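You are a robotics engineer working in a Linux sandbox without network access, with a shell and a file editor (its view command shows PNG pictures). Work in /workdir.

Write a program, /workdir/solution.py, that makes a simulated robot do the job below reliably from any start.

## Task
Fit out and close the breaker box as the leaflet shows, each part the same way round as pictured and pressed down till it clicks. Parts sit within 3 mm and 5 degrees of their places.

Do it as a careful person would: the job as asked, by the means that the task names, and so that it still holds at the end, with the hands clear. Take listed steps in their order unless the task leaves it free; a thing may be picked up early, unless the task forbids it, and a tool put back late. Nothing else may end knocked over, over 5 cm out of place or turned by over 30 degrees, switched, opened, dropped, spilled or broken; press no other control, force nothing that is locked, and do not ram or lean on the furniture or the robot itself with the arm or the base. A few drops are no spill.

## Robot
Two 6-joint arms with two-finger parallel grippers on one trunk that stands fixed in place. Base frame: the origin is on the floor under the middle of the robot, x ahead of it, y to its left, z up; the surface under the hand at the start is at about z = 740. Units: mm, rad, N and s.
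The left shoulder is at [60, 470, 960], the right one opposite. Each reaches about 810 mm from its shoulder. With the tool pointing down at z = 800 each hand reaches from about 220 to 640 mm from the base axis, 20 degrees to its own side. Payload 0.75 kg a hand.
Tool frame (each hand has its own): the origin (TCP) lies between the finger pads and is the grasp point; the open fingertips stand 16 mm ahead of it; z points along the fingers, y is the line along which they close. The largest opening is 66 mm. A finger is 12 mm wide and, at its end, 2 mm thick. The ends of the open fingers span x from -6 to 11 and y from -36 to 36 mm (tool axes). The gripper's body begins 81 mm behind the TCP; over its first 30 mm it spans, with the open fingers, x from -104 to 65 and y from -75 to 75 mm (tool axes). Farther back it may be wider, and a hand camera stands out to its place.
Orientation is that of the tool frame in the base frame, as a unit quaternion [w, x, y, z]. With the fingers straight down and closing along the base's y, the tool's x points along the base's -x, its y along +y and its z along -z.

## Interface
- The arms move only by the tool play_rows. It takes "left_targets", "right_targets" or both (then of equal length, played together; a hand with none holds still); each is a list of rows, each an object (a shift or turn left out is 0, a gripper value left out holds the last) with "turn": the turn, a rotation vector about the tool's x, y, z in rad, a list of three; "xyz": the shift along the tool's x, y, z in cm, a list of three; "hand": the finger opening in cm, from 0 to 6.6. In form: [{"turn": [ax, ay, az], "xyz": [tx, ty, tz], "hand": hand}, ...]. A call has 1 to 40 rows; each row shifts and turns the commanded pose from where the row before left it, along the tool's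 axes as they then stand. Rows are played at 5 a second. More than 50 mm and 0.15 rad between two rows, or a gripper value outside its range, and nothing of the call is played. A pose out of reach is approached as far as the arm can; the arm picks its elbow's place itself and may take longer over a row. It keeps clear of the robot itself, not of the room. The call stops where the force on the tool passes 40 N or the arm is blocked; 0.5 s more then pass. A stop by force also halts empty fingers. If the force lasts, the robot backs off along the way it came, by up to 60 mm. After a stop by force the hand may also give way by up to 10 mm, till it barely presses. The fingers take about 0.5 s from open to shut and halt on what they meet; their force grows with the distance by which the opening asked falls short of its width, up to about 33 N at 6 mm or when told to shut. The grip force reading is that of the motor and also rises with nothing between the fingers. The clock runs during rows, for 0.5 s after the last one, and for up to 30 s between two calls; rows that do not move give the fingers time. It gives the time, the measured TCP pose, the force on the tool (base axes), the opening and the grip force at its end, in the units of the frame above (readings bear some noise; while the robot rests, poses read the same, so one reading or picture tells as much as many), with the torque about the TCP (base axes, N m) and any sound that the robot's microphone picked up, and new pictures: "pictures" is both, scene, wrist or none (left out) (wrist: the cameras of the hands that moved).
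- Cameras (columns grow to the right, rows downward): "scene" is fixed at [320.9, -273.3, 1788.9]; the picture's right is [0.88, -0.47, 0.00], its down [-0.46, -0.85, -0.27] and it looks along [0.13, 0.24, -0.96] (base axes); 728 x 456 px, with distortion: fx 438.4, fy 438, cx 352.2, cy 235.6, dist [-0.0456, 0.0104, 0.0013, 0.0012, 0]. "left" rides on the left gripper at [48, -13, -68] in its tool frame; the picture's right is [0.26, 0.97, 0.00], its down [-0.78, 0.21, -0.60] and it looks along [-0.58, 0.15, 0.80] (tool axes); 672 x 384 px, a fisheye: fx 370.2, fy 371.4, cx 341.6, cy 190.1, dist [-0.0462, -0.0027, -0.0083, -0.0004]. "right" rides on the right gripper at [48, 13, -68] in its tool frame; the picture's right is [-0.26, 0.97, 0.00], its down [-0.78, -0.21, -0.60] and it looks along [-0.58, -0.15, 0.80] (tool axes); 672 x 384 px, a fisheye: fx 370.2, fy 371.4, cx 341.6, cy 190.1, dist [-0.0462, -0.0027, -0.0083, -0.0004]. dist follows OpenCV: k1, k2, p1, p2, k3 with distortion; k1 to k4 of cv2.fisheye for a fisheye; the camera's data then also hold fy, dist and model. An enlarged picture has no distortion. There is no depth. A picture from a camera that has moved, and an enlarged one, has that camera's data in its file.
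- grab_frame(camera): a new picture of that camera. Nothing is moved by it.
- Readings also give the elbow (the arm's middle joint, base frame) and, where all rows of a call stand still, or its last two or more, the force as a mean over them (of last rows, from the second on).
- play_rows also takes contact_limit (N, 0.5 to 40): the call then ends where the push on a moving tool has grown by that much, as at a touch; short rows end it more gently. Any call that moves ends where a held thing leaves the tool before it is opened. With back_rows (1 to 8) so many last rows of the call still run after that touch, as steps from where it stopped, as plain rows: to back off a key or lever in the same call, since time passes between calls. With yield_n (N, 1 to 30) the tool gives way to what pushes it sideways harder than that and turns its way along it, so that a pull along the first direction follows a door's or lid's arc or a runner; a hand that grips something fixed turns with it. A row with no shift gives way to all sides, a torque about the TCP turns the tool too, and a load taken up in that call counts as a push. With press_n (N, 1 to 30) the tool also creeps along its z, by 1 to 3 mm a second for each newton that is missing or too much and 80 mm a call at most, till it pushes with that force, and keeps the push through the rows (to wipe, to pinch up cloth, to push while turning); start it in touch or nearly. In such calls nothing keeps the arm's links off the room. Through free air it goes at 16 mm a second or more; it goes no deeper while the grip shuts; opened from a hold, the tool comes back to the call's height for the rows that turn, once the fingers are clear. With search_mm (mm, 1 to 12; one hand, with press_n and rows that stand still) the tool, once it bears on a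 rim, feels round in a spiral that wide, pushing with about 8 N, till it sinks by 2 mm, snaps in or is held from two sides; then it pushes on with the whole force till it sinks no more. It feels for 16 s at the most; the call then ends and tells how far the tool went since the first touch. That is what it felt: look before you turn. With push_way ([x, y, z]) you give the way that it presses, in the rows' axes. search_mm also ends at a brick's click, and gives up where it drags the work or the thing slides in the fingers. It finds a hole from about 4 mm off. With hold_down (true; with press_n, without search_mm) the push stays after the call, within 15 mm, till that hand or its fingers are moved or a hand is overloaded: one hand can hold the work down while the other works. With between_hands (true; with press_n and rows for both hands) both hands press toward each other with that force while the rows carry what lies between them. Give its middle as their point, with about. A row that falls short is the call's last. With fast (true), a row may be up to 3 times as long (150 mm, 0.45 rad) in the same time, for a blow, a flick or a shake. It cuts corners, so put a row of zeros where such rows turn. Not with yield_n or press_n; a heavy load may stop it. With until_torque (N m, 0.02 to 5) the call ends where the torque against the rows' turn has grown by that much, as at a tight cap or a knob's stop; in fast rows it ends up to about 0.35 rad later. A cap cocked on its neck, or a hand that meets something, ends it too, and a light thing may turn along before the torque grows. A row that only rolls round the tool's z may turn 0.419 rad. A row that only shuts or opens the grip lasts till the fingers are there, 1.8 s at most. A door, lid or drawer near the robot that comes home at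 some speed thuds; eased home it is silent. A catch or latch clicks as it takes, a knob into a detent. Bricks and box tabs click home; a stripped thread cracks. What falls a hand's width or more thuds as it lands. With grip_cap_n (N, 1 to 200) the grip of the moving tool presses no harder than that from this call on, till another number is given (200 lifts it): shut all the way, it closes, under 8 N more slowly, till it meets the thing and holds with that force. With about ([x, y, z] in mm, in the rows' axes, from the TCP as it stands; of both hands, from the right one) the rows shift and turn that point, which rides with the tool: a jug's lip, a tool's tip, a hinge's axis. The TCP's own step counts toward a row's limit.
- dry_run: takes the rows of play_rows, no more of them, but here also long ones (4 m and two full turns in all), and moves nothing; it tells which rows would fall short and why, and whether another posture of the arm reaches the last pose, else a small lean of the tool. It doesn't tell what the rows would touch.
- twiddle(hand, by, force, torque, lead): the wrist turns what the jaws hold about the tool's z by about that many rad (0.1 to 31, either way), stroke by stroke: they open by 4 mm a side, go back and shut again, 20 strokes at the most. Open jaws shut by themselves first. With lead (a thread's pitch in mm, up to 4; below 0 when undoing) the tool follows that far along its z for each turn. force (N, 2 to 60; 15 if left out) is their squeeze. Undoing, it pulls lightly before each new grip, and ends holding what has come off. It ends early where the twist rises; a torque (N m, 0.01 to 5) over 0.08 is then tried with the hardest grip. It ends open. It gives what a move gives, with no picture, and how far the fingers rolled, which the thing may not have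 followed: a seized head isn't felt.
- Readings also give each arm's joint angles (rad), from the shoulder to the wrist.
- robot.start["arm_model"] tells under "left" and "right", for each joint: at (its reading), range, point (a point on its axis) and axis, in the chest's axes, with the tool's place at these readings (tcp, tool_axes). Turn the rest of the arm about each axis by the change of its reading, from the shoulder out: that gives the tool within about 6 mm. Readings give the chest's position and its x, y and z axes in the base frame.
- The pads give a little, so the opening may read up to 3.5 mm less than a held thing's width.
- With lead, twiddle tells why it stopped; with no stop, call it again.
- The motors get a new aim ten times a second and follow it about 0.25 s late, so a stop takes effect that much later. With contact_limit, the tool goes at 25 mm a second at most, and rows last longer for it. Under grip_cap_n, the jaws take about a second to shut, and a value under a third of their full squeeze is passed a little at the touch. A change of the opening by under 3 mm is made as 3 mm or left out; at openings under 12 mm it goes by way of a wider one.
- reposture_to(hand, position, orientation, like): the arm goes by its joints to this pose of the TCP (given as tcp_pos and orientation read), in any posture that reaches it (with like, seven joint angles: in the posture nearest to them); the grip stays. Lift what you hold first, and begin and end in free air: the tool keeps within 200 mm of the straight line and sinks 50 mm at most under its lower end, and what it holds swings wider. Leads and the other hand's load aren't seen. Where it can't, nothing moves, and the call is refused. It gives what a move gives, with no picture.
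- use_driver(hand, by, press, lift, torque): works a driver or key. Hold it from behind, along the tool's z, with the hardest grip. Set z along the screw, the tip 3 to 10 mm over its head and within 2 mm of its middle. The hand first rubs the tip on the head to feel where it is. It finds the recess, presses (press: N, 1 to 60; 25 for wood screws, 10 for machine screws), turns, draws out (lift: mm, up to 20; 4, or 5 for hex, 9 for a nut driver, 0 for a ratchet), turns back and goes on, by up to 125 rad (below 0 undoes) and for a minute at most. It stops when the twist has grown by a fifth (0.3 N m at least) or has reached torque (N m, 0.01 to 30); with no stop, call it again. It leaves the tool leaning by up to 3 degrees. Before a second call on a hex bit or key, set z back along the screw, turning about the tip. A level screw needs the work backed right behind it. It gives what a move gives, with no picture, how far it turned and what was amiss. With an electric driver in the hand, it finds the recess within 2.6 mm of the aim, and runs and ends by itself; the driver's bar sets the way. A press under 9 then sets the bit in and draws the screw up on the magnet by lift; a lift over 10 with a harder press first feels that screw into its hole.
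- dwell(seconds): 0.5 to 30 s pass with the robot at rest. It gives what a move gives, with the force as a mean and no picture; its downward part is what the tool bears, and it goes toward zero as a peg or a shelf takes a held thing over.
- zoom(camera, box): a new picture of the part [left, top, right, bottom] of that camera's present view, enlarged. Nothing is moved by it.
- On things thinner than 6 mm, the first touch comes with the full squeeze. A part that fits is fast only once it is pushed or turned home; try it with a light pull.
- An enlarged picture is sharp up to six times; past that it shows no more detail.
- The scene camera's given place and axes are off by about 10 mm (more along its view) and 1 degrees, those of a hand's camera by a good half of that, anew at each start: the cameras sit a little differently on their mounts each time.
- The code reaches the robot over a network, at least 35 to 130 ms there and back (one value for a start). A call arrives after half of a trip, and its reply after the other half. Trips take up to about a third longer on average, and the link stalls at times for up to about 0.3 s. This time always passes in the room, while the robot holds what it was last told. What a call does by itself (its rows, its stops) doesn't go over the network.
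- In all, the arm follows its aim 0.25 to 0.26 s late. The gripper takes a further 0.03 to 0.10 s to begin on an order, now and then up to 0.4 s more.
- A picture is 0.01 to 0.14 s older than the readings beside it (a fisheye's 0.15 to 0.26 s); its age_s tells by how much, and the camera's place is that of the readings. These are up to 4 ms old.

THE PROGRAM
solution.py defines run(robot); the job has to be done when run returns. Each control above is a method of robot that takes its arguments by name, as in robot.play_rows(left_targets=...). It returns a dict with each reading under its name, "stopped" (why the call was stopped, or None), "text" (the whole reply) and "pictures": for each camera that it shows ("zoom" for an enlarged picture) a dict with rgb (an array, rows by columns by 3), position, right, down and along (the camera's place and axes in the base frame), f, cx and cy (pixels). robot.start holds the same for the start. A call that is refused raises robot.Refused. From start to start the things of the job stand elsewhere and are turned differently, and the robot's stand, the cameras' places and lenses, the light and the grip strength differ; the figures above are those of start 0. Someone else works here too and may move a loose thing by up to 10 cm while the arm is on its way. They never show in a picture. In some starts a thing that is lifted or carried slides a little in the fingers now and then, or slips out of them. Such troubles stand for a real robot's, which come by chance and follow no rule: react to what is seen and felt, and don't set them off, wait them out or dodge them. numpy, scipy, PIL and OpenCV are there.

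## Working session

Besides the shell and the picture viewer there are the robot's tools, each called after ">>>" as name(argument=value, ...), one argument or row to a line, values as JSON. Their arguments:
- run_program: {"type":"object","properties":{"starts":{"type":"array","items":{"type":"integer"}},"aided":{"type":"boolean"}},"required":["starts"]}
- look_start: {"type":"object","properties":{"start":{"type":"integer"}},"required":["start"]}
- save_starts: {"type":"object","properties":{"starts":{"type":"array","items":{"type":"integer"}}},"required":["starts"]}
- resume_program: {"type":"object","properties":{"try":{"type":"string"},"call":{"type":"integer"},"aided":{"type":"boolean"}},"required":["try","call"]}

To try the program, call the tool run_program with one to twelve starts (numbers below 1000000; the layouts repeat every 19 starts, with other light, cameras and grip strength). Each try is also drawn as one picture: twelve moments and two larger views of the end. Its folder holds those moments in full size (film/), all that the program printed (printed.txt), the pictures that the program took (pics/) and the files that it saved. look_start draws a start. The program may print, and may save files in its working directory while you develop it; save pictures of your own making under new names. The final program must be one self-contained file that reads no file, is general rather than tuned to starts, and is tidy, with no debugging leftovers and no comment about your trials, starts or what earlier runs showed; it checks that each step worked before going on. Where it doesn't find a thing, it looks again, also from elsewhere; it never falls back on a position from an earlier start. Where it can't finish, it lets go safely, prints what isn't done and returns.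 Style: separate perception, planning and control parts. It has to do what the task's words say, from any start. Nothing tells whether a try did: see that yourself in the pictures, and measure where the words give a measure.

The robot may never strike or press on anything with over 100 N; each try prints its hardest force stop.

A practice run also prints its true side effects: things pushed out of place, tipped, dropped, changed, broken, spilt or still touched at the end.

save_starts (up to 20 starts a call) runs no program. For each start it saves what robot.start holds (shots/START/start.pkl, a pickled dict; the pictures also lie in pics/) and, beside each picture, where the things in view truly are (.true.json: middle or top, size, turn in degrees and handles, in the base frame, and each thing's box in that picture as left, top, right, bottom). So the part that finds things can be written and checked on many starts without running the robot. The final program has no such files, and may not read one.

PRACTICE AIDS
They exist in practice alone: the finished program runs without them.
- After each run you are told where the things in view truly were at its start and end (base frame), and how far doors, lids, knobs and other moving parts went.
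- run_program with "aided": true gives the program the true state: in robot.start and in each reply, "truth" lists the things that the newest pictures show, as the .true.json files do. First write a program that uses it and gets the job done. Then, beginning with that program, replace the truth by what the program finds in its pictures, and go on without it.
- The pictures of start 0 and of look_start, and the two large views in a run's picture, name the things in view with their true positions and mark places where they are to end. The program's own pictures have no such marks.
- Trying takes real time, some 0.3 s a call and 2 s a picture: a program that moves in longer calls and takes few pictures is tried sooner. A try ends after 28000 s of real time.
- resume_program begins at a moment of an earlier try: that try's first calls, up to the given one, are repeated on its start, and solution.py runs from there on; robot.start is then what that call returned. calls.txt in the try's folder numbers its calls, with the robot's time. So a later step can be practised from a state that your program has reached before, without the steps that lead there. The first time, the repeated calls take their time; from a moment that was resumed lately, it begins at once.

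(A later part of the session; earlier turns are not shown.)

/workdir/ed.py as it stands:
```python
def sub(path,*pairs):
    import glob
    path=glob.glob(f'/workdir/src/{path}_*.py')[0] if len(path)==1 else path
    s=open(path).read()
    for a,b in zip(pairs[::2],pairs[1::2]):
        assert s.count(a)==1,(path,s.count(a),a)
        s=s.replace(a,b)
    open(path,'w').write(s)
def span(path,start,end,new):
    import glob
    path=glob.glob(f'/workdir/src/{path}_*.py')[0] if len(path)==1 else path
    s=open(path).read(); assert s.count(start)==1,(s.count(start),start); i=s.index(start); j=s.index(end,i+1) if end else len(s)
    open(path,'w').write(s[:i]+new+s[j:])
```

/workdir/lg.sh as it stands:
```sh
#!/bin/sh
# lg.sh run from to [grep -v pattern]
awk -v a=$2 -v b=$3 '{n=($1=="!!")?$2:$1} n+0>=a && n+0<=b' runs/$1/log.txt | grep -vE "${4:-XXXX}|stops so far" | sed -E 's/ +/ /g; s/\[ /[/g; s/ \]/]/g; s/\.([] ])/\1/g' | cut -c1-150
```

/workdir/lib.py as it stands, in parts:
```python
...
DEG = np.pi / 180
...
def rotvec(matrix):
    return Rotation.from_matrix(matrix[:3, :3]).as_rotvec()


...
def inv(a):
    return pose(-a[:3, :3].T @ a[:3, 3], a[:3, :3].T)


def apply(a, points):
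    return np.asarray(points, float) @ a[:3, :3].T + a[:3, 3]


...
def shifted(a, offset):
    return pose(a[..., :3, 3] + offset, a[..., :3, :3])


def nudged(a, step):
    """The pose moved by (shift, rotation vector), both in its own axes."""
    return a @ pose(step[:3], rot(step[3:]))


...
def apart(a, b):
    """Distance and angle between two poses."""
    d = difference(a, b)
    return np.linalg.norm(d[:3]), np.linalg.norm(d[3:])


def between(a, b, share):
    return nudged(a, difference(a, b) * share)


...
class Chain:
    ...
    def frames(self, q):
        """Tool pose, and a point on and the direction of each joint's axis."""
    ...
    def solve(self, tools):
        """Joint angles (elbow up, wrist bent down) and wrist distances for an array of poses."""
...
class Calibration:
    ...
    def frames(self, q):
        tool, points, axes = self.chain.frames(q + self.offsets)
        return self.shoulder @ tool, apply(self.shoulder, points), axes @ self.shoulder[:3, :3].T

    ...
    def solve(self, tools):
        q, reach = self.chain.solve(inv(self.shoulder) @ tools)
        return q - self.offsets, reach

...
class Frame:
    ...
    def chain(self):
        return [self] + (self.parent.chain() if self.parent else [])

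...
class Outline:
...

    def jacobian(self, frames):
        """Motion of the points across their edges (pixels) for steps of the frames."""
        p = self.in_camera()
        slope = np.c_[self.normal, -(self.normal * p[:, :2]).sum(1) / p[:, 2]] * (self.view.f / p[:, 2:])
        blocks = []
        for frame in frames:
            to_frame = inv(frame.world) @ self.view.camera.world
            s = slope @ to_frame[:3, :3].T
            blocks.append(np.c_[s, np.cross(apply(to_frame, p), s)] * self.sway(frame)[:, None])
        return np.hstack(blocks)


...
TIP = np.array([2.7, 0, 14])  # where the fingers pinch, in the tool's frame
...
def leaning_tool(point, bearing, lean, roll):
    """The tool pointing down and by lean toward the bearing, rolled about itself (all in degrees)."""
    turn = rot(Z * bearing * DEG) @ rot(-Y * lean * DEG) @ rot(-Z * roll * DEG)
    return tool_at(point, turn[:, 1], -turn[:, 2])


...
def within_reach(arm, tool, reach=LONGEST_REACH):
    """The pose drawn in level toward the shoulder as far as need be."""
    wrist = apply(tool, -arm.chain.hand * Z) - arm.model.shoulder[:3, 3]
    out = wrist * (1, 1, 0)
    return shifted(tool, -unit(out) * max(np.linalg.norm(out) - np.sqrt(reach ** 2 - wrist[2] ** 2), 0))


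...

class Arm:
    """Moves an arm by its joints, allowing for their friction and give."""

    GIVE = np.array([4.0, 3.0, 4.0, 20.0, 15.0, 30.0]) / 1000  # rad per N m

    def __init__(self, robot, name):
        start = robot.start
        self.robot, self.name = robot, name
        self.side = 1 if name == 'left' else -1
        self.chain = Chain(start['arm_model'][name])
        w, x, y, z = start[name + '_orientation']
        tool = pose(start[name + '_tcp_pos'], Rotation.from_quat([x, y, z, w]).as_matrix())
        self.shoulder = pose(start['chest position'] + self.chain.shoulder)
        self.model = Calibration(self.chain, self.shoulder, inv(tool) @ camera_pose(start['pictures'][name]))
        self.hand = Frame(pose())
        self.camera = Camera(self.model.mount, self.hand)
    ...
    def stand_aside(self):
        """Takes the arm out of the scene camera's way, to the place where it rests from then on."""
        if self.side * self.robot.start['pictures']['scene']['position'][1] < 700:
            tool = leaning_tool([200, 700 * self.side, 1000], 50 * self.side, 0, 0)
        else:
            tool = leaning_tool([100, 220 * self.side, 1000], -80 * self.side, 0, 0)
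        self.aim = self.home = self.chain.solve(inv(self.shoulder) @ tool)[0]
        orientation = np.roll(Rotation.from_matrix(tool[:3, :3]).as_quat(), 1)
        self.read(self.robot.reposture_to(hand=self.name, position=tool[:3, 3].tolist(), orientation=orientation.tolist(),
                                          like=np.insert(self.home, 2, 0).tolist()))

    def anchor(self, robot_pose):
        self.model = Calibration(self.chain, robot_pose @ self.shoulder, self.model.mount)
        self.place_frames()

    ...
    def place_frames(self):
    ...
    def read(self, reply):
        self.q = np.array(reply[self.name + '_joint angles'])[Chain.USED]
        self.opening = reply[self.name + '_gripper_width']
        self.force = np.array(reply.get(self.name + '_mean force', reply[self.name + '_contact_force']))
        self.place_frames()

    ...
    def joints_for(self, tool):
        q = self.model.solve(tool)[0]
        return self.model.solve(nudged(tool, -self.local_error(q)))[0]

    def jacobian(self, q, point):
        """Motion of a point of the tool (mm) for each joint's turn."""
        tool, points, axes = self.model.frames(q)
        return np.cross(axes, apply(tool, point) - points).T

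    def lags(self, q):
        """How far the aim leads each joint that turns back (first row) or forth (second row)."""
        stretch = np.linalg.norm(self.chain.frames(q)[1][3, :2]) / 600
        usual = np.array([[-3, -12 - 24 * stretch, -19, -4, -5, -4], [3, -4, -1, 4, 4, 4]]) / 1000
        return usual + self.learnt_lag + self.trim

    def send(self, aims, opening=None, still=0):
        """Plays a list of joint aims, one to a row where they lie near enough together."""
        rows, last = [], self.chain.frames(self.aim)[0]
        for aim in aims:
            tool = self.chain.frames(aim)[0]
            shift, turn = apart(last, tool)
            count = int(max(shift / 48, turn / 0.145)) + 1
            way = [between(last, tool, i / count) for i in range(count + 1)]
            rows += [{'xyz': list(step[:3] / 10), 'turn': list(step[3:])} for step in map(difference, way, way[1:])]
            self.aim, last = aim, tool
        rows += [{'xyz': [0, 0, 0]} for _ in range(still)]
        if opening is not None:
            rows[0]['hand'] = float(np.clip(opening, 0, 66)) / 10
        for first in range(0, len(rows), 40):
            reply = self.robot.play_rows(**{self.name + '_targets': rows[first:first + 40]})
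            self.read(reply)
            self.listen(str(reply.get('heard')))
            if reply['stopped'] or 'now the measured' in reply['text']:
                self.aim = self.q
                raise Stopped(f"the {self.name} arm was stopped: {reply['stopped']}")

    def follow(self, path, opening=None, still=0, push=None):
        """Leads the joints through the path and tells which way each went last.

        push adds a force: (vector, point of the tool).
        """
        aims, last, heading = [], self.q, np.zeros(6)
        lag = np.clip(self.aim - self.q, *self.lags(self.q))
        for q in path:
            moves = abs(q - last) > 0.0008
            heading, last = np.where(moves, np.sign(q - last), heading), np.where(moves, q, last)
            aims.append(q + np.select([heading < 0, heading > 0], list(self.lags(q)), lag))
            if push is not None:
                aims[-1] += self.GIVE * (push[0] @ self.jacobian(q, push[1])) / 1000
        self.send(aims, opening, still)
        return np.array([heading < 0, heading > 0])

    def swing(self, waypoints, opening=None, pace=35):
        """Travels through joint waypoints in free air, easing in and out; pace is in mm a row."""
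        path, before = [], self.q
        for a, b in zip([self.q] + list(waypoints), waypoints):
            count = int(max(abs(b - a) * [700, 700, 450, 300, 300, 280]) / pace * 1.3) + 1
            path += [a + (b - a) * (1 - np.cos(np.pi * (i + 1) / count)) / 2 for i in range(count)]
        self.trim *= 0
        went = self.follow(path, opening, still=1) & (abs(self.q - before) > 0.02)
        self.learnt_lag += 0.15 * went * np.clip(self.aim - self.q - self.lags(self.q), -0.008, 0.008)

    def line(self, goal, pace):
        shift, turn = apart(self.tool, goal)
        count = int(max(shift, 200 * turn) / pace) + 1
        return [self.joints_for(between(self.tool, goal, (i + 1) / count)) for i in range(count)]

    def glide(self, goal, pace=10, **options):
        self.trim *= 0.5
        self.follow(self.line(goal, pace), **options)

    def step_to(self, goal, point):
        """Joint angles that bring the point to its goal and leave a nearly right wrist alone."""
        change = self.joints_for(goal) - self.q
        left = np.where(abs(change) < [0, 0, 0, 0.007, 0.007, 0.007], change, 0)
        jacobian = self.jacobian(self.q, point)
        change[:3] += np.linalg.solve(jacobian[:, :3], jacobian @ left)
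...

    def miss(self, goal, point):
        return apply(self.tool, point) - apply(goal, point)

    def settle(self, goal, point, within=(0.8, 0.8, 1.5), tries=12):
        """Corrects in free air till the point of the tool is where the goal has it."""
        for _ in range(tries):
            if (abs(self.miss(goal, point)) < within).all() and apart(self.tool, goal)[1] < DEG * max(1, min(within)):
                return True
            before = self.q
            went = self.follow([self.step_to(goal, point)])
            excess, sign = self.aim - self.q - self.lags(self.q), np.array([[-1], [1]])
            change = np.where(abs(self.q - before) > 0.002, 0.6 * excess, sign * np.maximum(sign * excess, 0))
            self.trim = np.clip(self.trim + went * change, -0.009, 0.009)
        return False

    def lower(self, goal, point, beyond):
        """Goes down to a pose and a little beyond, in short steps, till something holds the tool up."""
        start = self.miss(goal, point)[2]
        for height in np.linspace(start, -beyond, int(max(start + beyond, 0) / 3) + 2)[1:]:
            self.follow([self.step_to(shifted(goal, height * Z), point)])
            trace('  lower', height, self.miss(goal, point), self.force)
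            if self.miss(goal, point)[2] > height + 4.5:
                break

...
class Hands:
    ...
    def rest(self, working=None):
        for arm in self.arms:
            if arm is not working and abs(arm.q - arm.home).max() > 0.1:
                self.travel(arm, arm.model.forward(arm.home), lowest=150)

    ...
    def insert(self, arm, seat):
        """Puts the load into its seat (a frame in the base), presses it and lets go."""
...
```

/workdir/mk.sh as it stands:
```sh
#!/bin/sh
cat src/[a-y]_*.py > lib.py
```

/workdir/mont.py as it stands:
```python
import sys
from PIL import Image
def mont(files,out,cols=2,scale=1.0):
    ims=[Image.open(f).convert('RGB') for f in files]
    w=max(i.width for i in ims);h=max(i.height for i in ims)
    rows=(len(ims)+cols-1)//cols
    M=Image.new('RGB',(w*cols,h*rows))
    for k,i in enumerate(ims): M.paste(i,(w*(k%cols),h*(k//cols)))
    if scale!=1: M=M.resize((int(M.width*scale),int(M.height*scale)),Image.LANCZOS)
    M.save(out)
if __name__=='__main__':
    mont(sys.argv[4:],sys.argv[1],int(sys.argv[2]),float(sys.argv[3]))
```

```bash
cd /workdir
cp lib.py tmp/lib019.py; python3 - <<'E'
from ed import *
span('h','    def jacobian(','    def send(','''    def jacobian(self, q, point):
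        """Motion of a point of the tool (mm) and turn of the tool, for each joint's turn."""
        tool, points, axes = self.model.frames(q)
        return np.c_[np.cross(axes, apply(tool, point) - points), axes].T

    def lags(self, q):
        """How far the aim leads each joint that turns back (first row) or forth (second row)."""
        tool, points, axes = self.chain.frames(q)
        levers = np.cross(points[3] + 60 * tool[:3, 2] - points, axes)[:, 2] / 1000
        return self.FRICTION + self.SAG * levers + self.learnt_lag + self.trim

    def sync(self):
        """Tells the robot the aim outright, since a sum of many rows drifts."""
        tool = self.shoulder @ self.chain.frames(self.aim)[0]
        orientation = np.roll(Rotation.from_matrix(tool[:3, :3]).as_quat(), 1)
        self.read(self.robot.reposture_to(hand=self.name, position=tool[:3, 3].tolist(), orientation=orientation.tolist(),
                                          like=np.insert(self.aim, 2, 0).tolist()))

''')
span('h','        orientation = np.roll(Rotation.from_matrix(tool[:3, :3]).as_quat(), 1)\n        self.read(self.robot.reposture_to(hand=self.name, position=tool[:3, 3].tolist(), orientation=orientation.tolist(),\n                                          like=np.insert(self.home','    def anchor','        self.sync()\n\n')
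sub('h','''  # rad per N m
''','''  # rad per N m
    FRICTION = np.array([[-2.4, -4, -7.3, -1, -3.5, -2], [2.2, 2.8, 6.5, 3.5, 2.5, 2.5]]) / 1000
    SAG = np.array([[0, -66, -29, -150, -80, 0], [0, -16, -30, -150, -70, 0]]) / 1000  # rad per m of lever
    JITTER = np.array([0.6, 2, 3.5, 1.5, 1.5, 4]) / 1000
''')
span('h','    def follow(','    def miss(','''    def follow(self, path, opening=None, still=0, push=None):
        """Leads the joints through the path and tells which way each went last.

        A joint that is to stand still is aimed well within its friction.  push adds a force: (vector, point of the tool).
        """
        aims, last, heading = [], self.q, np.zeros(6)
        low, high = self.lags(self.q)
        margin = np.minimum((high - low) / 2, 0.009)
        idle = np.clip(self.aim - self.q, low + margin, high - margin)
        for q in path:
            moves = abs(q - last) > 0.0008
            heading, last = np.where(moves, np.sign(q - last), heading), np.where(moves, q, last)
            aims.append(q + np.select([heading < 0, heading > 0], list(self.lags(q)), idle))
            if push is not None:
                aims[-1] += self.GIVE * (push[0] @ self.jacobian(q, push[1])[:3]) / 1000
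        self.send(aims, opening, still)
        return np.array([heading < 0, heading > 0])

    def follow_freely(self, path, opening=None, still=0):
        """Follows a path in free air, and learns from where the joints come to rest."""
        before, way = self.q, np.array([[-1], [1]])
        went = self.follow(path, opening, still)
        excess, moved = np.clip(self.aim - self.q - self.lags(self.q), -0.006, 0.006), abs(self.q - before) > 0.002
        self.learnt_lag += 0.08 * went * moved * (excess + self.trim)
        self.trim = np.clip(np.where(moved, 0.3 * (self.trim + went * excess),
                                     self.trim + 0.7 * went * way * np.maximum(way * excess, 0)), -0.009, 0.009)

    def swing(self, waypoints, opening=None, pace=35):
        """Travels through joint waypoints in free air, easing in and out; pace is in mm a row."""
        path = []
        for a, b in zip([self.q] + list(waypoints), waypoints):
            count = int(max(abs(b - a) * [700, 700, 450, 300, 300, 280]) / pace * 1.3) + 1
            path += [a + (b - a) * (1 - np.cos(np.pi * (i + 1) / count)) / 2 for i in range(count)]
        self.trim *= 0
        self.follow(path, opening, still=1)

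    def line(self, goal, pace):
        shift, turn = apart(self.tool, goal)
        count = int(max(shift, 200 * turn) / pace) + 1
        return [self.joints_for(between(self.tool, goal, (i + 1) / count)) for i in range(count)]

    def glide(self, goal, pace=10, opening=None):
        self.trim *= 0
        self.follow(self.line(goal, pace), opening)

    def step_to(self, goal, point, within=(0.8, 0.8, 1.5)):
        """Joint angles that bring a point of the tool near its goal; a joint turns only if that is worth its jitter."""
        scale = np.r_[within, [0.018 * min(within)] * 3]
        error = np.r_[-self.miss(goal, point), rotvec(goal @ inv(self.tool))] / scale
        used = np.array(list(itertools.product((0, 1), repeat=6)))[:, None]
        slopes = used * self.jacobian(self.q, point) / scale[:, None]
        across = slopes.transpose(0, 2, 1)
        steps = np.linalg.solve(across @ slopes + np.eye(6) / 0.04 ** 2, across @ error[:, None])
        costs = (((slopes @ steps)[..., 0] - error) ** 2).sum(1) + ((slopes * self.JITTER) ** 2).sum((1, 2))
        return self.q + steps[costs.argmin(), :, 0]

''')
span('h','    def settle(','    def lower(','''    def settle(self, goal, point, within=(0.8, 0.8, 1.5), tries=12):
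        """Corrects in free air till the point of the tool is where the goal has it."""
        for _ in range(tries):
            if (abs(self.miss(goal, point)) < within).all() and apart(self.tool, goal)[1] < 2 * DEG:
                break
            self.follow_freely([self.step_to(goal, point, np.minimum(within, (1, 1, 2)))])

''')
E
./mk.sh; (cat lib.py; sed -n '/^class Arm/,/^# ====/p' tmp/lib019.py | sed 's/^class Arm/class OldArm/'; cat <<'E'
import pickle,time
TR=[]
def trace(*a): TR.append(a)
def run(robot):
    arms=[Arm(robot,n) for n in ('left','right')]; N=[0]; prev=None
    for a in arms: a.stand_aside()
    prev=arms[0]
    for mode in ('old','new','rep'):
        a=(OldArm if mode=='old' else Arm)(robot,'left'); a.q,a.aim=prev.q,prev.aim; a.place_frames(); prev=a; rng=np.random.default_rng(0)
        def send(aims,opening=None,still=0,a=a,real=a.send):
            N[0]+=1
            if mode=='rep' and len(aims)==1: a.aim=aims[0]; a.sync()
            else: real(aims,opening,still)
        a.send=send
        for T in (within_reach(a,leaning_tool([650,60,850],-40,25,0),582),within_reach(a,leaning_tool([650,60,850],-40,10,70),545)):
            a.swing([a.joints_for(T)]); Arm.sync(a); n=[];E=[];A=[];Lw=[]
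            for k in range(8):
                goal=nudged(T,rng.normal(size=6)*[2,2,2,.01,.01,.01]); a.glide(shifted(goal,20*Z+rng.normal(size=3)*2)); N[0]=0
                a.settle(shifted(goal,18*Z),TIP,(0.8,0.8,2.5),8); n.append(N[0]); TR.clear(); a.lower(goal,TIP,0); Lw+=[t[2]-t[1]*Z for t in TR]; E.append(a.miss(goal,TIP)); A.append(apart(a.tool,goal)[1]/DEG)
            print(mode,n,'lower rms',np.sqrt(np.mean(np.square(Lw),0)).round(1),'max',abs(np.array(Lw)).max(0).round(1),'angle',np.round([np.mean(A),max(A)],1))
E
) > solution.py
```

```text
(no output)
```

>>> run_program(
  starts=[41],
  aided=true,
)

```text
start 41: the program ran to its end; ended at 476 s after 511 calls; force stops 0; side effects: none; picture: runs/022_start41/film.png
truly, at the start (base frame, mm): neutral bar middle [321.0, -77.0, 750.0], turned -88.0 degrees; earth bar middle [430.0, -330.0, 763.0], turned -90.0 degrees; cable entry middle [368.0, -215.0, 757.0], turned -90.0 degrees; cable entry middle [424.0, -183.0, 755.0], turned 176.0 degrees; red-lever main switch middle [660.0, 320.0, 764.0], turned 0.0 degrees; blue-lever safety switch middle [667.0, 135.0, 763.0], turned 0.0 degrees; orange-lever breaker middle [425.0, 250.0, 783.0], turned -90.0 degrees; black-lever breaker middle [425.0, 350.0, 783.0], turned -90.0 degrees; black-lever breaker middle [425.0, 200.0, 783.0], turned -90.0 degrees; green-lever breaker middle [425.0, 300.0, 783.0], turned -90.0 degrees; green-lever breaker middle [425.0, 150.0, 783.0], turned -90.0 degrees; comb busbar middle [378.0, -30.0, 763.0], turned -90.0 degrees; front cover middle [560.0, -310.0, 778.0], turned -90.0 degrees; blanking plate middle [368.0, -355.0, 754.0], turned -90.0 degrees; blanking plate middle [428.0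, -417.0, 754.0], turned -123.0 degrees; breaker box board middle [490.0, -30.0, 748.0], turned -90.0 degrees
truly, at the end (base frame, mm): neutral bar middle [321.0, -77.0, 750.0], turned -88.0 degrees; earth bar middle [430.0, -330.0, 763.0], turned -90.0 degrees; cable entry middle [368.0, -215.0, 757.0], turned -90.0 degrees; cable entry middle [424.0, -183.0, 755.0], turned 176.0 degrees; red-lever main switch middle [660.0, 320.0, 764.0], turned 0.0 degrees; blue-lever safety switch middle [667.0, 135.0, 763.0], turned 0.0 degrees; orange-lever breaker middle [425.0, 250.0, 783.0], turned -90.0 degrees; black-lever breaker middle [425.0, 350.0, 783.0], turned -90.0 degrees; black-lever breaker middle [425.0, 200.0, 783.0], turned -90.0 degrees; green-lever breaker middle [425.0, 300.0, 783.0], turned -90.0 degrees; green-lever breaker middle [425.0, 150.0, 783.0], turned -90.0 degrees; comb busbar middle [378.0, -30.0, 763.0], turned -90.0 degrees; front cover middle [560.0, -310.0, 778.0], turned -90.0 degrees; blanking plate middle [368.0, -355.0, 754.0], turned -90.0 degrees; blanking plate middle [428.0, -417.0, 754.0], turned -123.0 degrees; breaker box base middle [545.0, -30.0, 767.0], turned -90.0 degrees
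truly, parts that move: brown carton left bottom flap turns from 90 (shut) to 0 (open) degrees: 0 at the start, 0 to 0 on the way, 0 at the end
old [2, 4, 2, 2, 5, 1, 8, 3] lower rms [1.  0.9 2.4] max [3.7 2.9 7.8] angle [0.4 0.6]
old [3, 5, 3, 3, 1, 2, 2, 6] lower rms [1.  0.9 1.9] max [3.1 2.4 4.9] angle [0.5 0.9]
new [3, 8, 4, 1, 1, 1, 1, 4] lower rms [0.7 0.6 1.6] max [1.4 1.5 4.3] angle [1.  1.2]
new [2, 8, 0, 4, 1, 1, 3, 6] lower rms [0.7 0.5 1.8] max [1.8 1.2 4. ] angle [0.6 1.2]
rep [2, 4, 6, 2, 1, 2, 1, 2] lower rms [0.7 0.7 1.8] max [1.5 1.7 4.3] angle [1.  1.5]
rep [1, 3, 4, 1, 2, 1, 8, 4] lower rms [0.7 0.6 1. ] max [1.6 1.3 2.3] angle [0.8 1.5]
```

```bash
cd /workdir && ./lg.sh 019_start39 540 812 "glance|held|  fit|lower|travel|stray|lined|gripped|at grasp|survey|carrying" | cut -c1-110; ./lg.sh 019_start39 812 1300 | grep -E "=====|!!|SETB" | cut -c1-60
```

```text
557 press 10.00 [2.2 -0.4 2] [12.7 -11.7 2.8] 35.00
558 press 14.00 [-0.3 1.4 1.3] [9.9 -8.2 4.3] 35.00
559 press 18.00 [0 1.7 0.3] [1 0.5 16.4] 35.00
 !! 560 ['heard: snap'] None
560 press 22.00 [-0.1 1.2 -0.1] [6.7 -5.4 22.8] 35.00
563 ===== t=851 real=863 cpu=60 mem=276 safety switch
568 lying <safety [127 265 18] t90/90 err [-0.5 -0.7 -0.3]> v568 left 38.00 10.58
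580 shift in hand [0.4 0.1 0.1 -0.7 0.5 0.1]
580 put False [-149.2 -162 17.9] [0 -1 0]
601 lying <safety [-111 -163 18] t90/90 err [-0.5 -0.3 0.3]> v601 right 45.00 4.34
613 shift in hand [0.6 -0.1 0.6 0.4 -0 -0.5]
613 put False [-114.5 -337.1 17.9] [0 -1 0]
626 lying <safety [-84 -320 18] t90/90 err [-0.5 -0.3 0.2]> v626 right 45.00 3.19
634 shift in hand [-0.2 -0.1 -0 -0.4 0.1 0.2]
634 put False [-114.5 -337.1 17.9] [0 -1 0]
648 lying <safety [-85 -322 19] t90/90 err [0.3 0.4 0.5]> v648 right 45.00 3.19
656 shift in hand [-0.1 -0.1 -0.1 -0.1 0.1 -0.2]
656 put False [-114.5 -337.1 17.9] [0 -1 0]
670 lying <safety [-83 -321 18] t90/90 err [-0.1 -0.3 0.4]> v670 right 45.00 3.19
679 shift in hand [-0.2 -0.1 0.1 -0.3 -0.1 -0]
679 put False [-114.5 -337.1 17.9] [0 -1 0]
693 lying <safety [-83 -320 18] t90/90 err [-0.2 0 0.3]> v693 right 45.00 3.19
701 shift in hand [-1 -0 0.4 -0.3 -0.7 -0]
701 put False [-114.5 -337.1 17.9] [0 -1 0]
712 SETBACK the safety switch cannot be turned the right way
731 lying <safety [-83 -321 19] t90/90 err [0.1 0.1 0.7]> v731 right 45.00 4.14
741 shift in hand [-0.2 -0.1 -0.7 -0 -0.1 0.1]
741 put True [-19.5 45.4 8.9] [-0 0 1]
756 wiggle 0 [0.4 -0.2 3] [-5 -4.3 10.4] 44.50
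757 wiggle 1.50 [-0.1 -0.5 3.2] [16.3 11.2 -2.1] 44.50
758 wiggle 2.50 [0.9 -1.8 2] [16 12.5 -2] 44.50
759 press 10.00 [0.7 -0.7 2.2] [-5.5 -5.7 14.2] 44.50
760 press 14.00 [1.1 -1.5 1.9] [8.1 4.5 15.7] 44.50
 !! 761 ['heard: snap'] None
761 press 18.00 [0.4 -1.2 1.8] [12.5 9.4 17] 44.50
764 ===== t=1091 real=1121 cpu=73 mem=276 orange breaker
770 lying <orange [-65 280 36] t0/0 err [-0.1 -0.2 0.5] dy-0> v770 left 45.00 1.27
781 shift in hand [0.2 0.1 -0.3 -0.3 -0.3 -0.6]
781 put True [-19.3 18.9 8.9] [-0 0 1]
800 wiggle 0 [-1.1 -0.3 2.7] [-7.1 2.4 4.8] 44.20
801 wiggle 1.50 [-0.8 -1.1 3] [14.8 -10.6 1.1] 44.20
802 wiggle 2.50 [-1.2 -0.7 2.4] [14.4 -9.5 2.8] 44.20
803 wiggle 3.50 [-2.3 -0.9 2.9] [12.8 -7.4 3.5] 44.20
804 wiggle 1.50 [-1.7 -0.6 3.5] [11.7 -6.8 6.5] 44.20
 !! 805 ['heard: snap, pop'] None
805 wiggle 3 [-3.4 0.1 1.4] [12.9 -9.6 4.8] 44.20
 !! 806 ['heard: pop'] None
806 press 10.00 [-2.5 0.2 0.8] [-13.8 8.7 14.7] 44.20
807 press 14.00 [-1.4 0.1 1.4] [0 -0.4 17.9] 44.20
808 press 18.00 [-2 0.3 0.7] [-4.8 2.5 19.6] 44.20
809 press 22.00 [-2.2 -0.4 1.1] [9.9 -6.8 26.6] 44.20
810 press 26.00 [-2.2 -0.4 1.1] [-1.5 0.4 26.6] 44.20
811 press 30.00 [-1.7 -0.5 1.2] [-8.8 4.3 28.8] 44.20
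 !! 813 ['heard: snap, snap'] None
814 ===== t=1166 real=1218 cpu=76 mem=276 black breaker
 !! 873 ['heard: snap'] None
875 ===== t=1239 real=1324 cpu=79 mem=276 black breaker
 !! 942 ['heard: snap'] None
945 ===== t=1345 real=1449 cpu=85 mem=276 green breaker
1016 SETBACK the green breaker does not click
1095 SETBACK the green breaker does not click
1171 SETBACK the green breaker does not click
1255 SETBACK the green breaker does not click
```

```bash
cd /workdir && ./lg.sh 019_start39 965 1016 "held|  fit|travel|stray|gripped|at grasp|survey" | cut -c1-110;  ./lg.sh 019_start39 1290 1345 "held|  fit|travel|stray|gripped|at grasp|survey|lower" | cut -c1-110
```

```text
969 glance left 0.25 937 [0 -0 -1] base [-22.1 3.7 4.3] [0.1 2.6 -0.1]
969 carrying <green b [-20 -33 53] t3/3 err [0.6 0.3 0.8] dy-1> v969
975 lined up [-0.7 -0.3 -1.3]
976 lower 5.99 [0.3 -0.9 8.5] [18.6 -13.7 -4.9]
977 lower 3.33 [1.1 -2.6 5.8] [-12.8 7.9 4.4]
978 lower 0.66 [0.6 -2.9 5.1] [-6.8 4.9 6.2]
979 lower -2.00 [1.3 -3.9 4.5] [-2.7 2.4 7]
980 wiggle 0 [1.1 -1.9 4.2] [17.5 -13.8 -2.4] 44.20
981 wiggle 1.50 [-1.4 -0.5 4.8] [20.3 -15.7 -3] 44.20
982 wiggle 2.50 [-0.4 1 3.4] [17 -12 -1.6] 44.20
983 wiggle 3.50 [0.2 1.2 2.2] [17 -13.6 -0.6] 44.20
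984 wiggle 1.50 [-0.3 0.8 2.5] [12.7 -8.5 2.1] 44.20
985 wiggle 3 [-0.5 0.8 2] [11.5 -7.8 2] 44.20
986 press 10.00 [0.1 1.1 1.5] [-10.1 6.5 12] 44.20
987 press 14.00 [0.1 1.1 1.5] [0.4 0.8 16.1] 44.20
988 press 18.00 [0.3 0.6 2.1] [-10.5 7.2 19.1] 44.20
989 press 22.00 [0.5 1.8 1.2] [-3.5 1.6 21.1] 44.20
990 press 26.00 [0.2 1.3 1] [13.4 -9.3 27.9] 44.20
991 press 30.00 [-0.7 2.2 -0.2] [-6.6 4.9 30.5] 44.20
1000 glance right 0.32 1178 [0.4 0.1 1] base [-21.5 5 4.2] [0.1 2.5 0.1]
1003 lower 7.91 [0.2 -0.3 6] [-9.2 -8.6 0.7]
1004 lower 4.93 [0.2 -0.7 4.6] [2.7 2.3 -2]
1005 lower 1.95 [0.1 -0.8 0.4] [-5.7 -6.4 2.6]
1006 lower -1.03 [0.1 -0.8 0.4] [-10.2 -8.9 2.5]
1007 lower -4.02 [1.1 0.1 1.1] [-8.1 -7.8 6.4]
1008 press 10.00 [0.7 -0.3 0.8] [-0.2 -1.9 13] 0.00
1009 press 13.83 [0.1 -0.8 1] [6.2 5.3 9.6] 0.00
1010 press 17.67 [-0.3 -1.8 -0] [-0.8 -3 19.7] 0.00
1011 press 21.50 [-0 -1.5 0.2] [0.3 -0.5 23.5] 0.00
1012 press 25.33 [0.2 -3.1 -0.8] [4.6 4.1 27.9] 0.00
1013 press 29.17 [0.2 -3.1 -0.8] [12.7 10.9 31.3] 0.00
1014 press 33.00 [0.2 -3.1 -0.8] [13.1 11.5 35] 0.00
1016 SETBACK the green breaker does not click
1300 glance left 0.30 538 [-0.1 -0.4 -0.6] base [-22.7 10.4 4.8] [-0 1.9 -0]
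1311 haul [0 0 0] [-0.8 1.5 -4.9] [-10 10.5 1] 2.50
1312 haul [0.5 -0.9 3] [-0.5 1.1 -3.4] [9.3 -9 -10.9] 2.50
1313 haul [0.8 -1.5 5] [1 -0.5 -0.4] [3.9 -1.8 -11.7] 2.50
1314 haul [0.8 -1.5 5] [1.3 0.8 -1.8] [-14.7 14.7 -2.2] 2.50
1315 haul [-0 -2 6.1] [1.3 0.4 0.2] [1.7 0.1 -10] 2.50
1316 haul [-0 -2 6.1] [3.2 -1.7 0.1] [15.4 -13.4 -10.5] 2.50
1317 haul [-1.9 -1 6] [3 -1.3 -0.2] [15.6 -14.1 -8.9] 2.50
1318 haul [-3.8 -0.2 6.2] [0.7 0.6 -0.3] [16.1 -13.1 -10.5] 2.50
1323 glance left 0.31 633 [-0 -0.2 -0.6] base [-17.9 1.7 4.2] [-0 2.3 1.5]
1323 dragged <base [-17 2 23] t2/0 err [0.9 -1.3 0.1] dy-1> v1323
1329 glance right 0.23 82 [-0 0.4 -0.1] base [-17.9 1.7 4.2] [-0 2.3 1.5]
1329 lying <green b [-86 -319 10] t89/90 err [-0.2 -0.7 0.6]> v1329 right 45.00 0.92
```

```bash
cd /workdir && ./lg.sh 019_start39 860 1300 | grep -E "lying|glance" | cut -c1-110; ./lg.sh 019_start39 1340 1400 "held|  fit|travel|stray|gripped|at grasp|survey" | cut -c1-110 | head -24; python3 mont.py tmp/m.png 2 1 runs/019_start39/v0969.jpg $(ls runs/019_start39/v10[3-4]*.jpg | head -1)
```

```text
862 glance left 0.27 935 [0.4 -0.7 1] base [-21 2 4.1] [0.2 3.1 -0.6]
880 glance left 0.42 432 [-0.4 0.1 0.3] base [-20.4 1.4 4.1] [0.1 3.1 -0.4]
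880 lying <black b [-65 380 35] t1/0 err [0.2 0.2 -0.2] dy0> v880 left 17.80 4.72
890 glance left 0.32 274 [0.4 -0.6 -0.1] base [-20.4 1.4 4.1] [0.1 3.1 -0.4]
893 glance left 0.38 352 [0.2 -0.4 0.1] base [-20.5 3.2 4.1] [0.2 3.1 -0.4]
906 glance left 0.44 1203 [0.7 0 0.3] base [-22.1 3.2 4.1] [0.1 3 -0.5]
906 lying <black b [-124 142 35] t2/0 err [0.4 0.7 0.4] dy-0> v906 left 45.00 1.50
918 glance left 0.43 1083 [-0.3 -0.4 -0.6] base [-22.6 3.1 4.1] [0.1 3 -0.4]
923 glance left 0.41 717 [0.3 -0.2 -0.8] base [-22.5 3.9 4.2] [0.1 2.9 -0]
930 glance left 0.37 991 [-0.2 -0.2 -0.1] base [-22.5 3.7 4.2] [0.1 2.9 0.2]
951 glance left 0.34 767 [-0.3 -0.1 0.2] base [-21.7 3.5 4.2] [0.1 2.8 -0.4]
951 lying <green b [-65 180 36] t0/0 err [0 -0.1 0.7] dy-0> v951 left 45.00 3.16
961 glance left 0.34 549 [0.6 0 0.4] base [-22.1 3.3 4.2] [0.1 2.8 -0.5]
964 glance left 0.40 627 [-0.1 -0.3 0.2] base [-21.7 3.4 4.2] [0.1 2.7 -0.1]
969 glance left 0.25 937 [0 -0 -1] base [-22.1 3.7 4.3] [0.1 2.6 -0.1]
1000 glance right 0.32 1178 [0.4 0.1 1] base [-21.5 5 4.2] [0.1 2.5 0.1]
1035 glance right 0.36 618 [-0.1 -0 -0.5] base [-21.8 4.7 4.3] [0.1 2.5 0.2]
1035 lying <green b [-21 -31 45] t0/0 err [1.1 -0.5 -0.1] dy0> v1035 right 45.00 0.98
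1046 glance right 0.38 383 [-0 -0.1 -0.2] base [-22 4.7 4.3] [0.1 2.6 0.3]
1049 glance right 0.36 318 [0.2 0.1 0.4] base [-21.9 4.5 4.3] [0.1 2.6 0.4]
1054 glance right 0.43 375 [-0.3 -0.3 -1.3] base [-21.7 4.6 4.4] [0.1 2.5 0.4]
1077 glance right 0.31 1130 [0.2 -0.1 -0.3] base [-21.1 5.2 4.4] [0.1 2.4 0.2]
1114 glance right 0.33 679 [0.4 0 -0.3] base [-21.2 4.7 4.4] [0.1 2.3 0.1]
1114 lying <green b [-21 -31 45] t1/0 err [0.4 -0.3 0.3] dy1> v1114 right 45.00 1.25
1123 glance right 0.36 367 [0.3 -0.1 0.1] base [-21.8 4.8 4.4] [0.1 2.4 0.1]
1128 glance right 0.35 333 [-0.2 0 -0.2] base [-21.3 4.6 4.5] [0.1 2.4 0.1]
1132 glance right 0.44 360 [0.5 -0.3 -0.5] base [-21.5 4.5 4.5] [0.1 2.4 0.2]
1153 glance right 0.31 1141 [0.4 0.2 0.4] base [-21.3 5.2 4.4] [0.1 2.2 0.1]
1190 glance right 0.38 625 [0.2 -0.7 -1.2] base [-21.7 5.7 4.6] [0.1 2.2 0.2]
1190 lying <green b [-21 -32 45] t1/0 err [-0 0.2 0] dy0> v1190 right 45.00 1.29
1201 glance right 0.38 436 [-0.1 -0.4 -0.6] base [-22 6.1 4.7] [0 2.2 0.2]
1204 glance right 0.41 440 [-0.2 -0.8 -0.2] base [-21.9 7.2 4.7] [0 2.2 0.2]
1214 glance right 0.38 352 [0.6 -0.1 0.6] base [-22 7.3 4.7] [0 2.2 0.4]
1239 glance right 0.39 1214 [0.7 -0.5 0.4] base [-21.3 9.9 4.7] [0 2 -0.1]
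1274 glance right 0.37 585 [0.4 0 -0.4] base [-21.6 9.5 4.7] [0 2 0.1]
1274 lying <green b [-21 -29 46] t1/0 err [1 0.2 0.5] dy1> v1274 right 45.00 -0.39
1283 glance right 0.40 324 [0.2 0.1 0.2] base [-22.2 9.5 4.8] [-0 1.9 -0]
1286 glance right 0.49 47 [0.1 -0.3 0.1] base [-22.2 9.5 4.8] [-0 1.9 -0]
1300 glance left 0.30 538 [-0.1 -0.4 -0.6] base [-22.7 10.4 4.8] [-0 1.9 -0]
1346 glance right 0.23 78 [0.2 0.1 -0] base [-17.9 1.7 4.2] [-0 2.3 1.5]
1346 carrying <green b [-88 -321 35] t89/90 err [-0.1 -0.7 0.5]> v1346
1346 shift in hand [-0.2 -0.1 -0.5 -0.6 -0.2 0.8]
1346 put True [-16.7 -34.3 9.2] [-0 0 1]
1349 glance right 0.37 379 [0 -0.5 -0.6] base [-17.3 2.2 4.3] [-0 2.3 1.3]
1349 carrying <green b [-16 -39 118] t2/2 err [-0.3 -0.9 0.4] dy-0> v1349
1349 lined up [-1.3 -0.5 -2.3]
1354 glance right 0.29 251 [0.2 -0.1 0.1] base [-17.2 2.2 4.3] [-0.1 2.3 1.4]
1354 carrying <green b [-16 -35 53] t3/3 err [0.4 -0.6 -0.5] dy0> v1354
1356 lined up [0.7 -0.5 -1.5]
1357 lower 5.87 [1.1 -1.1 5.3] [0.6 -0.7 2.5]
1358 lower 3.25 [0.7 -0.9 4] [-7.8 -6.9 5.7]
1359 lower 0.62 [1.2 -0.3 2.4] [-13.6 -10.1 7.6]
1360 lower -2.00 [1.3 -0.3 2.4] [-11.7 -8.7 9]
1361 wiggle 0 [0.4 0.2 2.4] [14.5 6.8 -3.1] 44.20
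1362 wiggle 1.50 [0.7 -0.3 1.9] [14.2 8.7 -3.3] 44.20
 !! 1363 ['heard: snap'] None
1363 press 10.00 [0.3 -0.3 0.5] [-9.9 -5.6 14.9] 44.20
1366 ===== t=1900 real=2056 cpu=112 mem=276 green breaker
1373 glance left 0.56 187 [-0.1 0.1 -0.3] base [-17.3 2.2 4.3] [-0 2.3 1.3]
1373 lying <green b [-65 330 35] t0/0 err [-0 0.1 0.3] dy0> v1373 left 45.00 5.92
1376 lower 5.15 [1 -0.8 4.5] [0.8 0.3 2.5]
1377 lower 2.58 [0.1 -0.2 3] [0.8 -1.4 3.4]
1378 lower 0.00 [2.4 -1.9 0.6] [-8.8 6.8 5.3]
```

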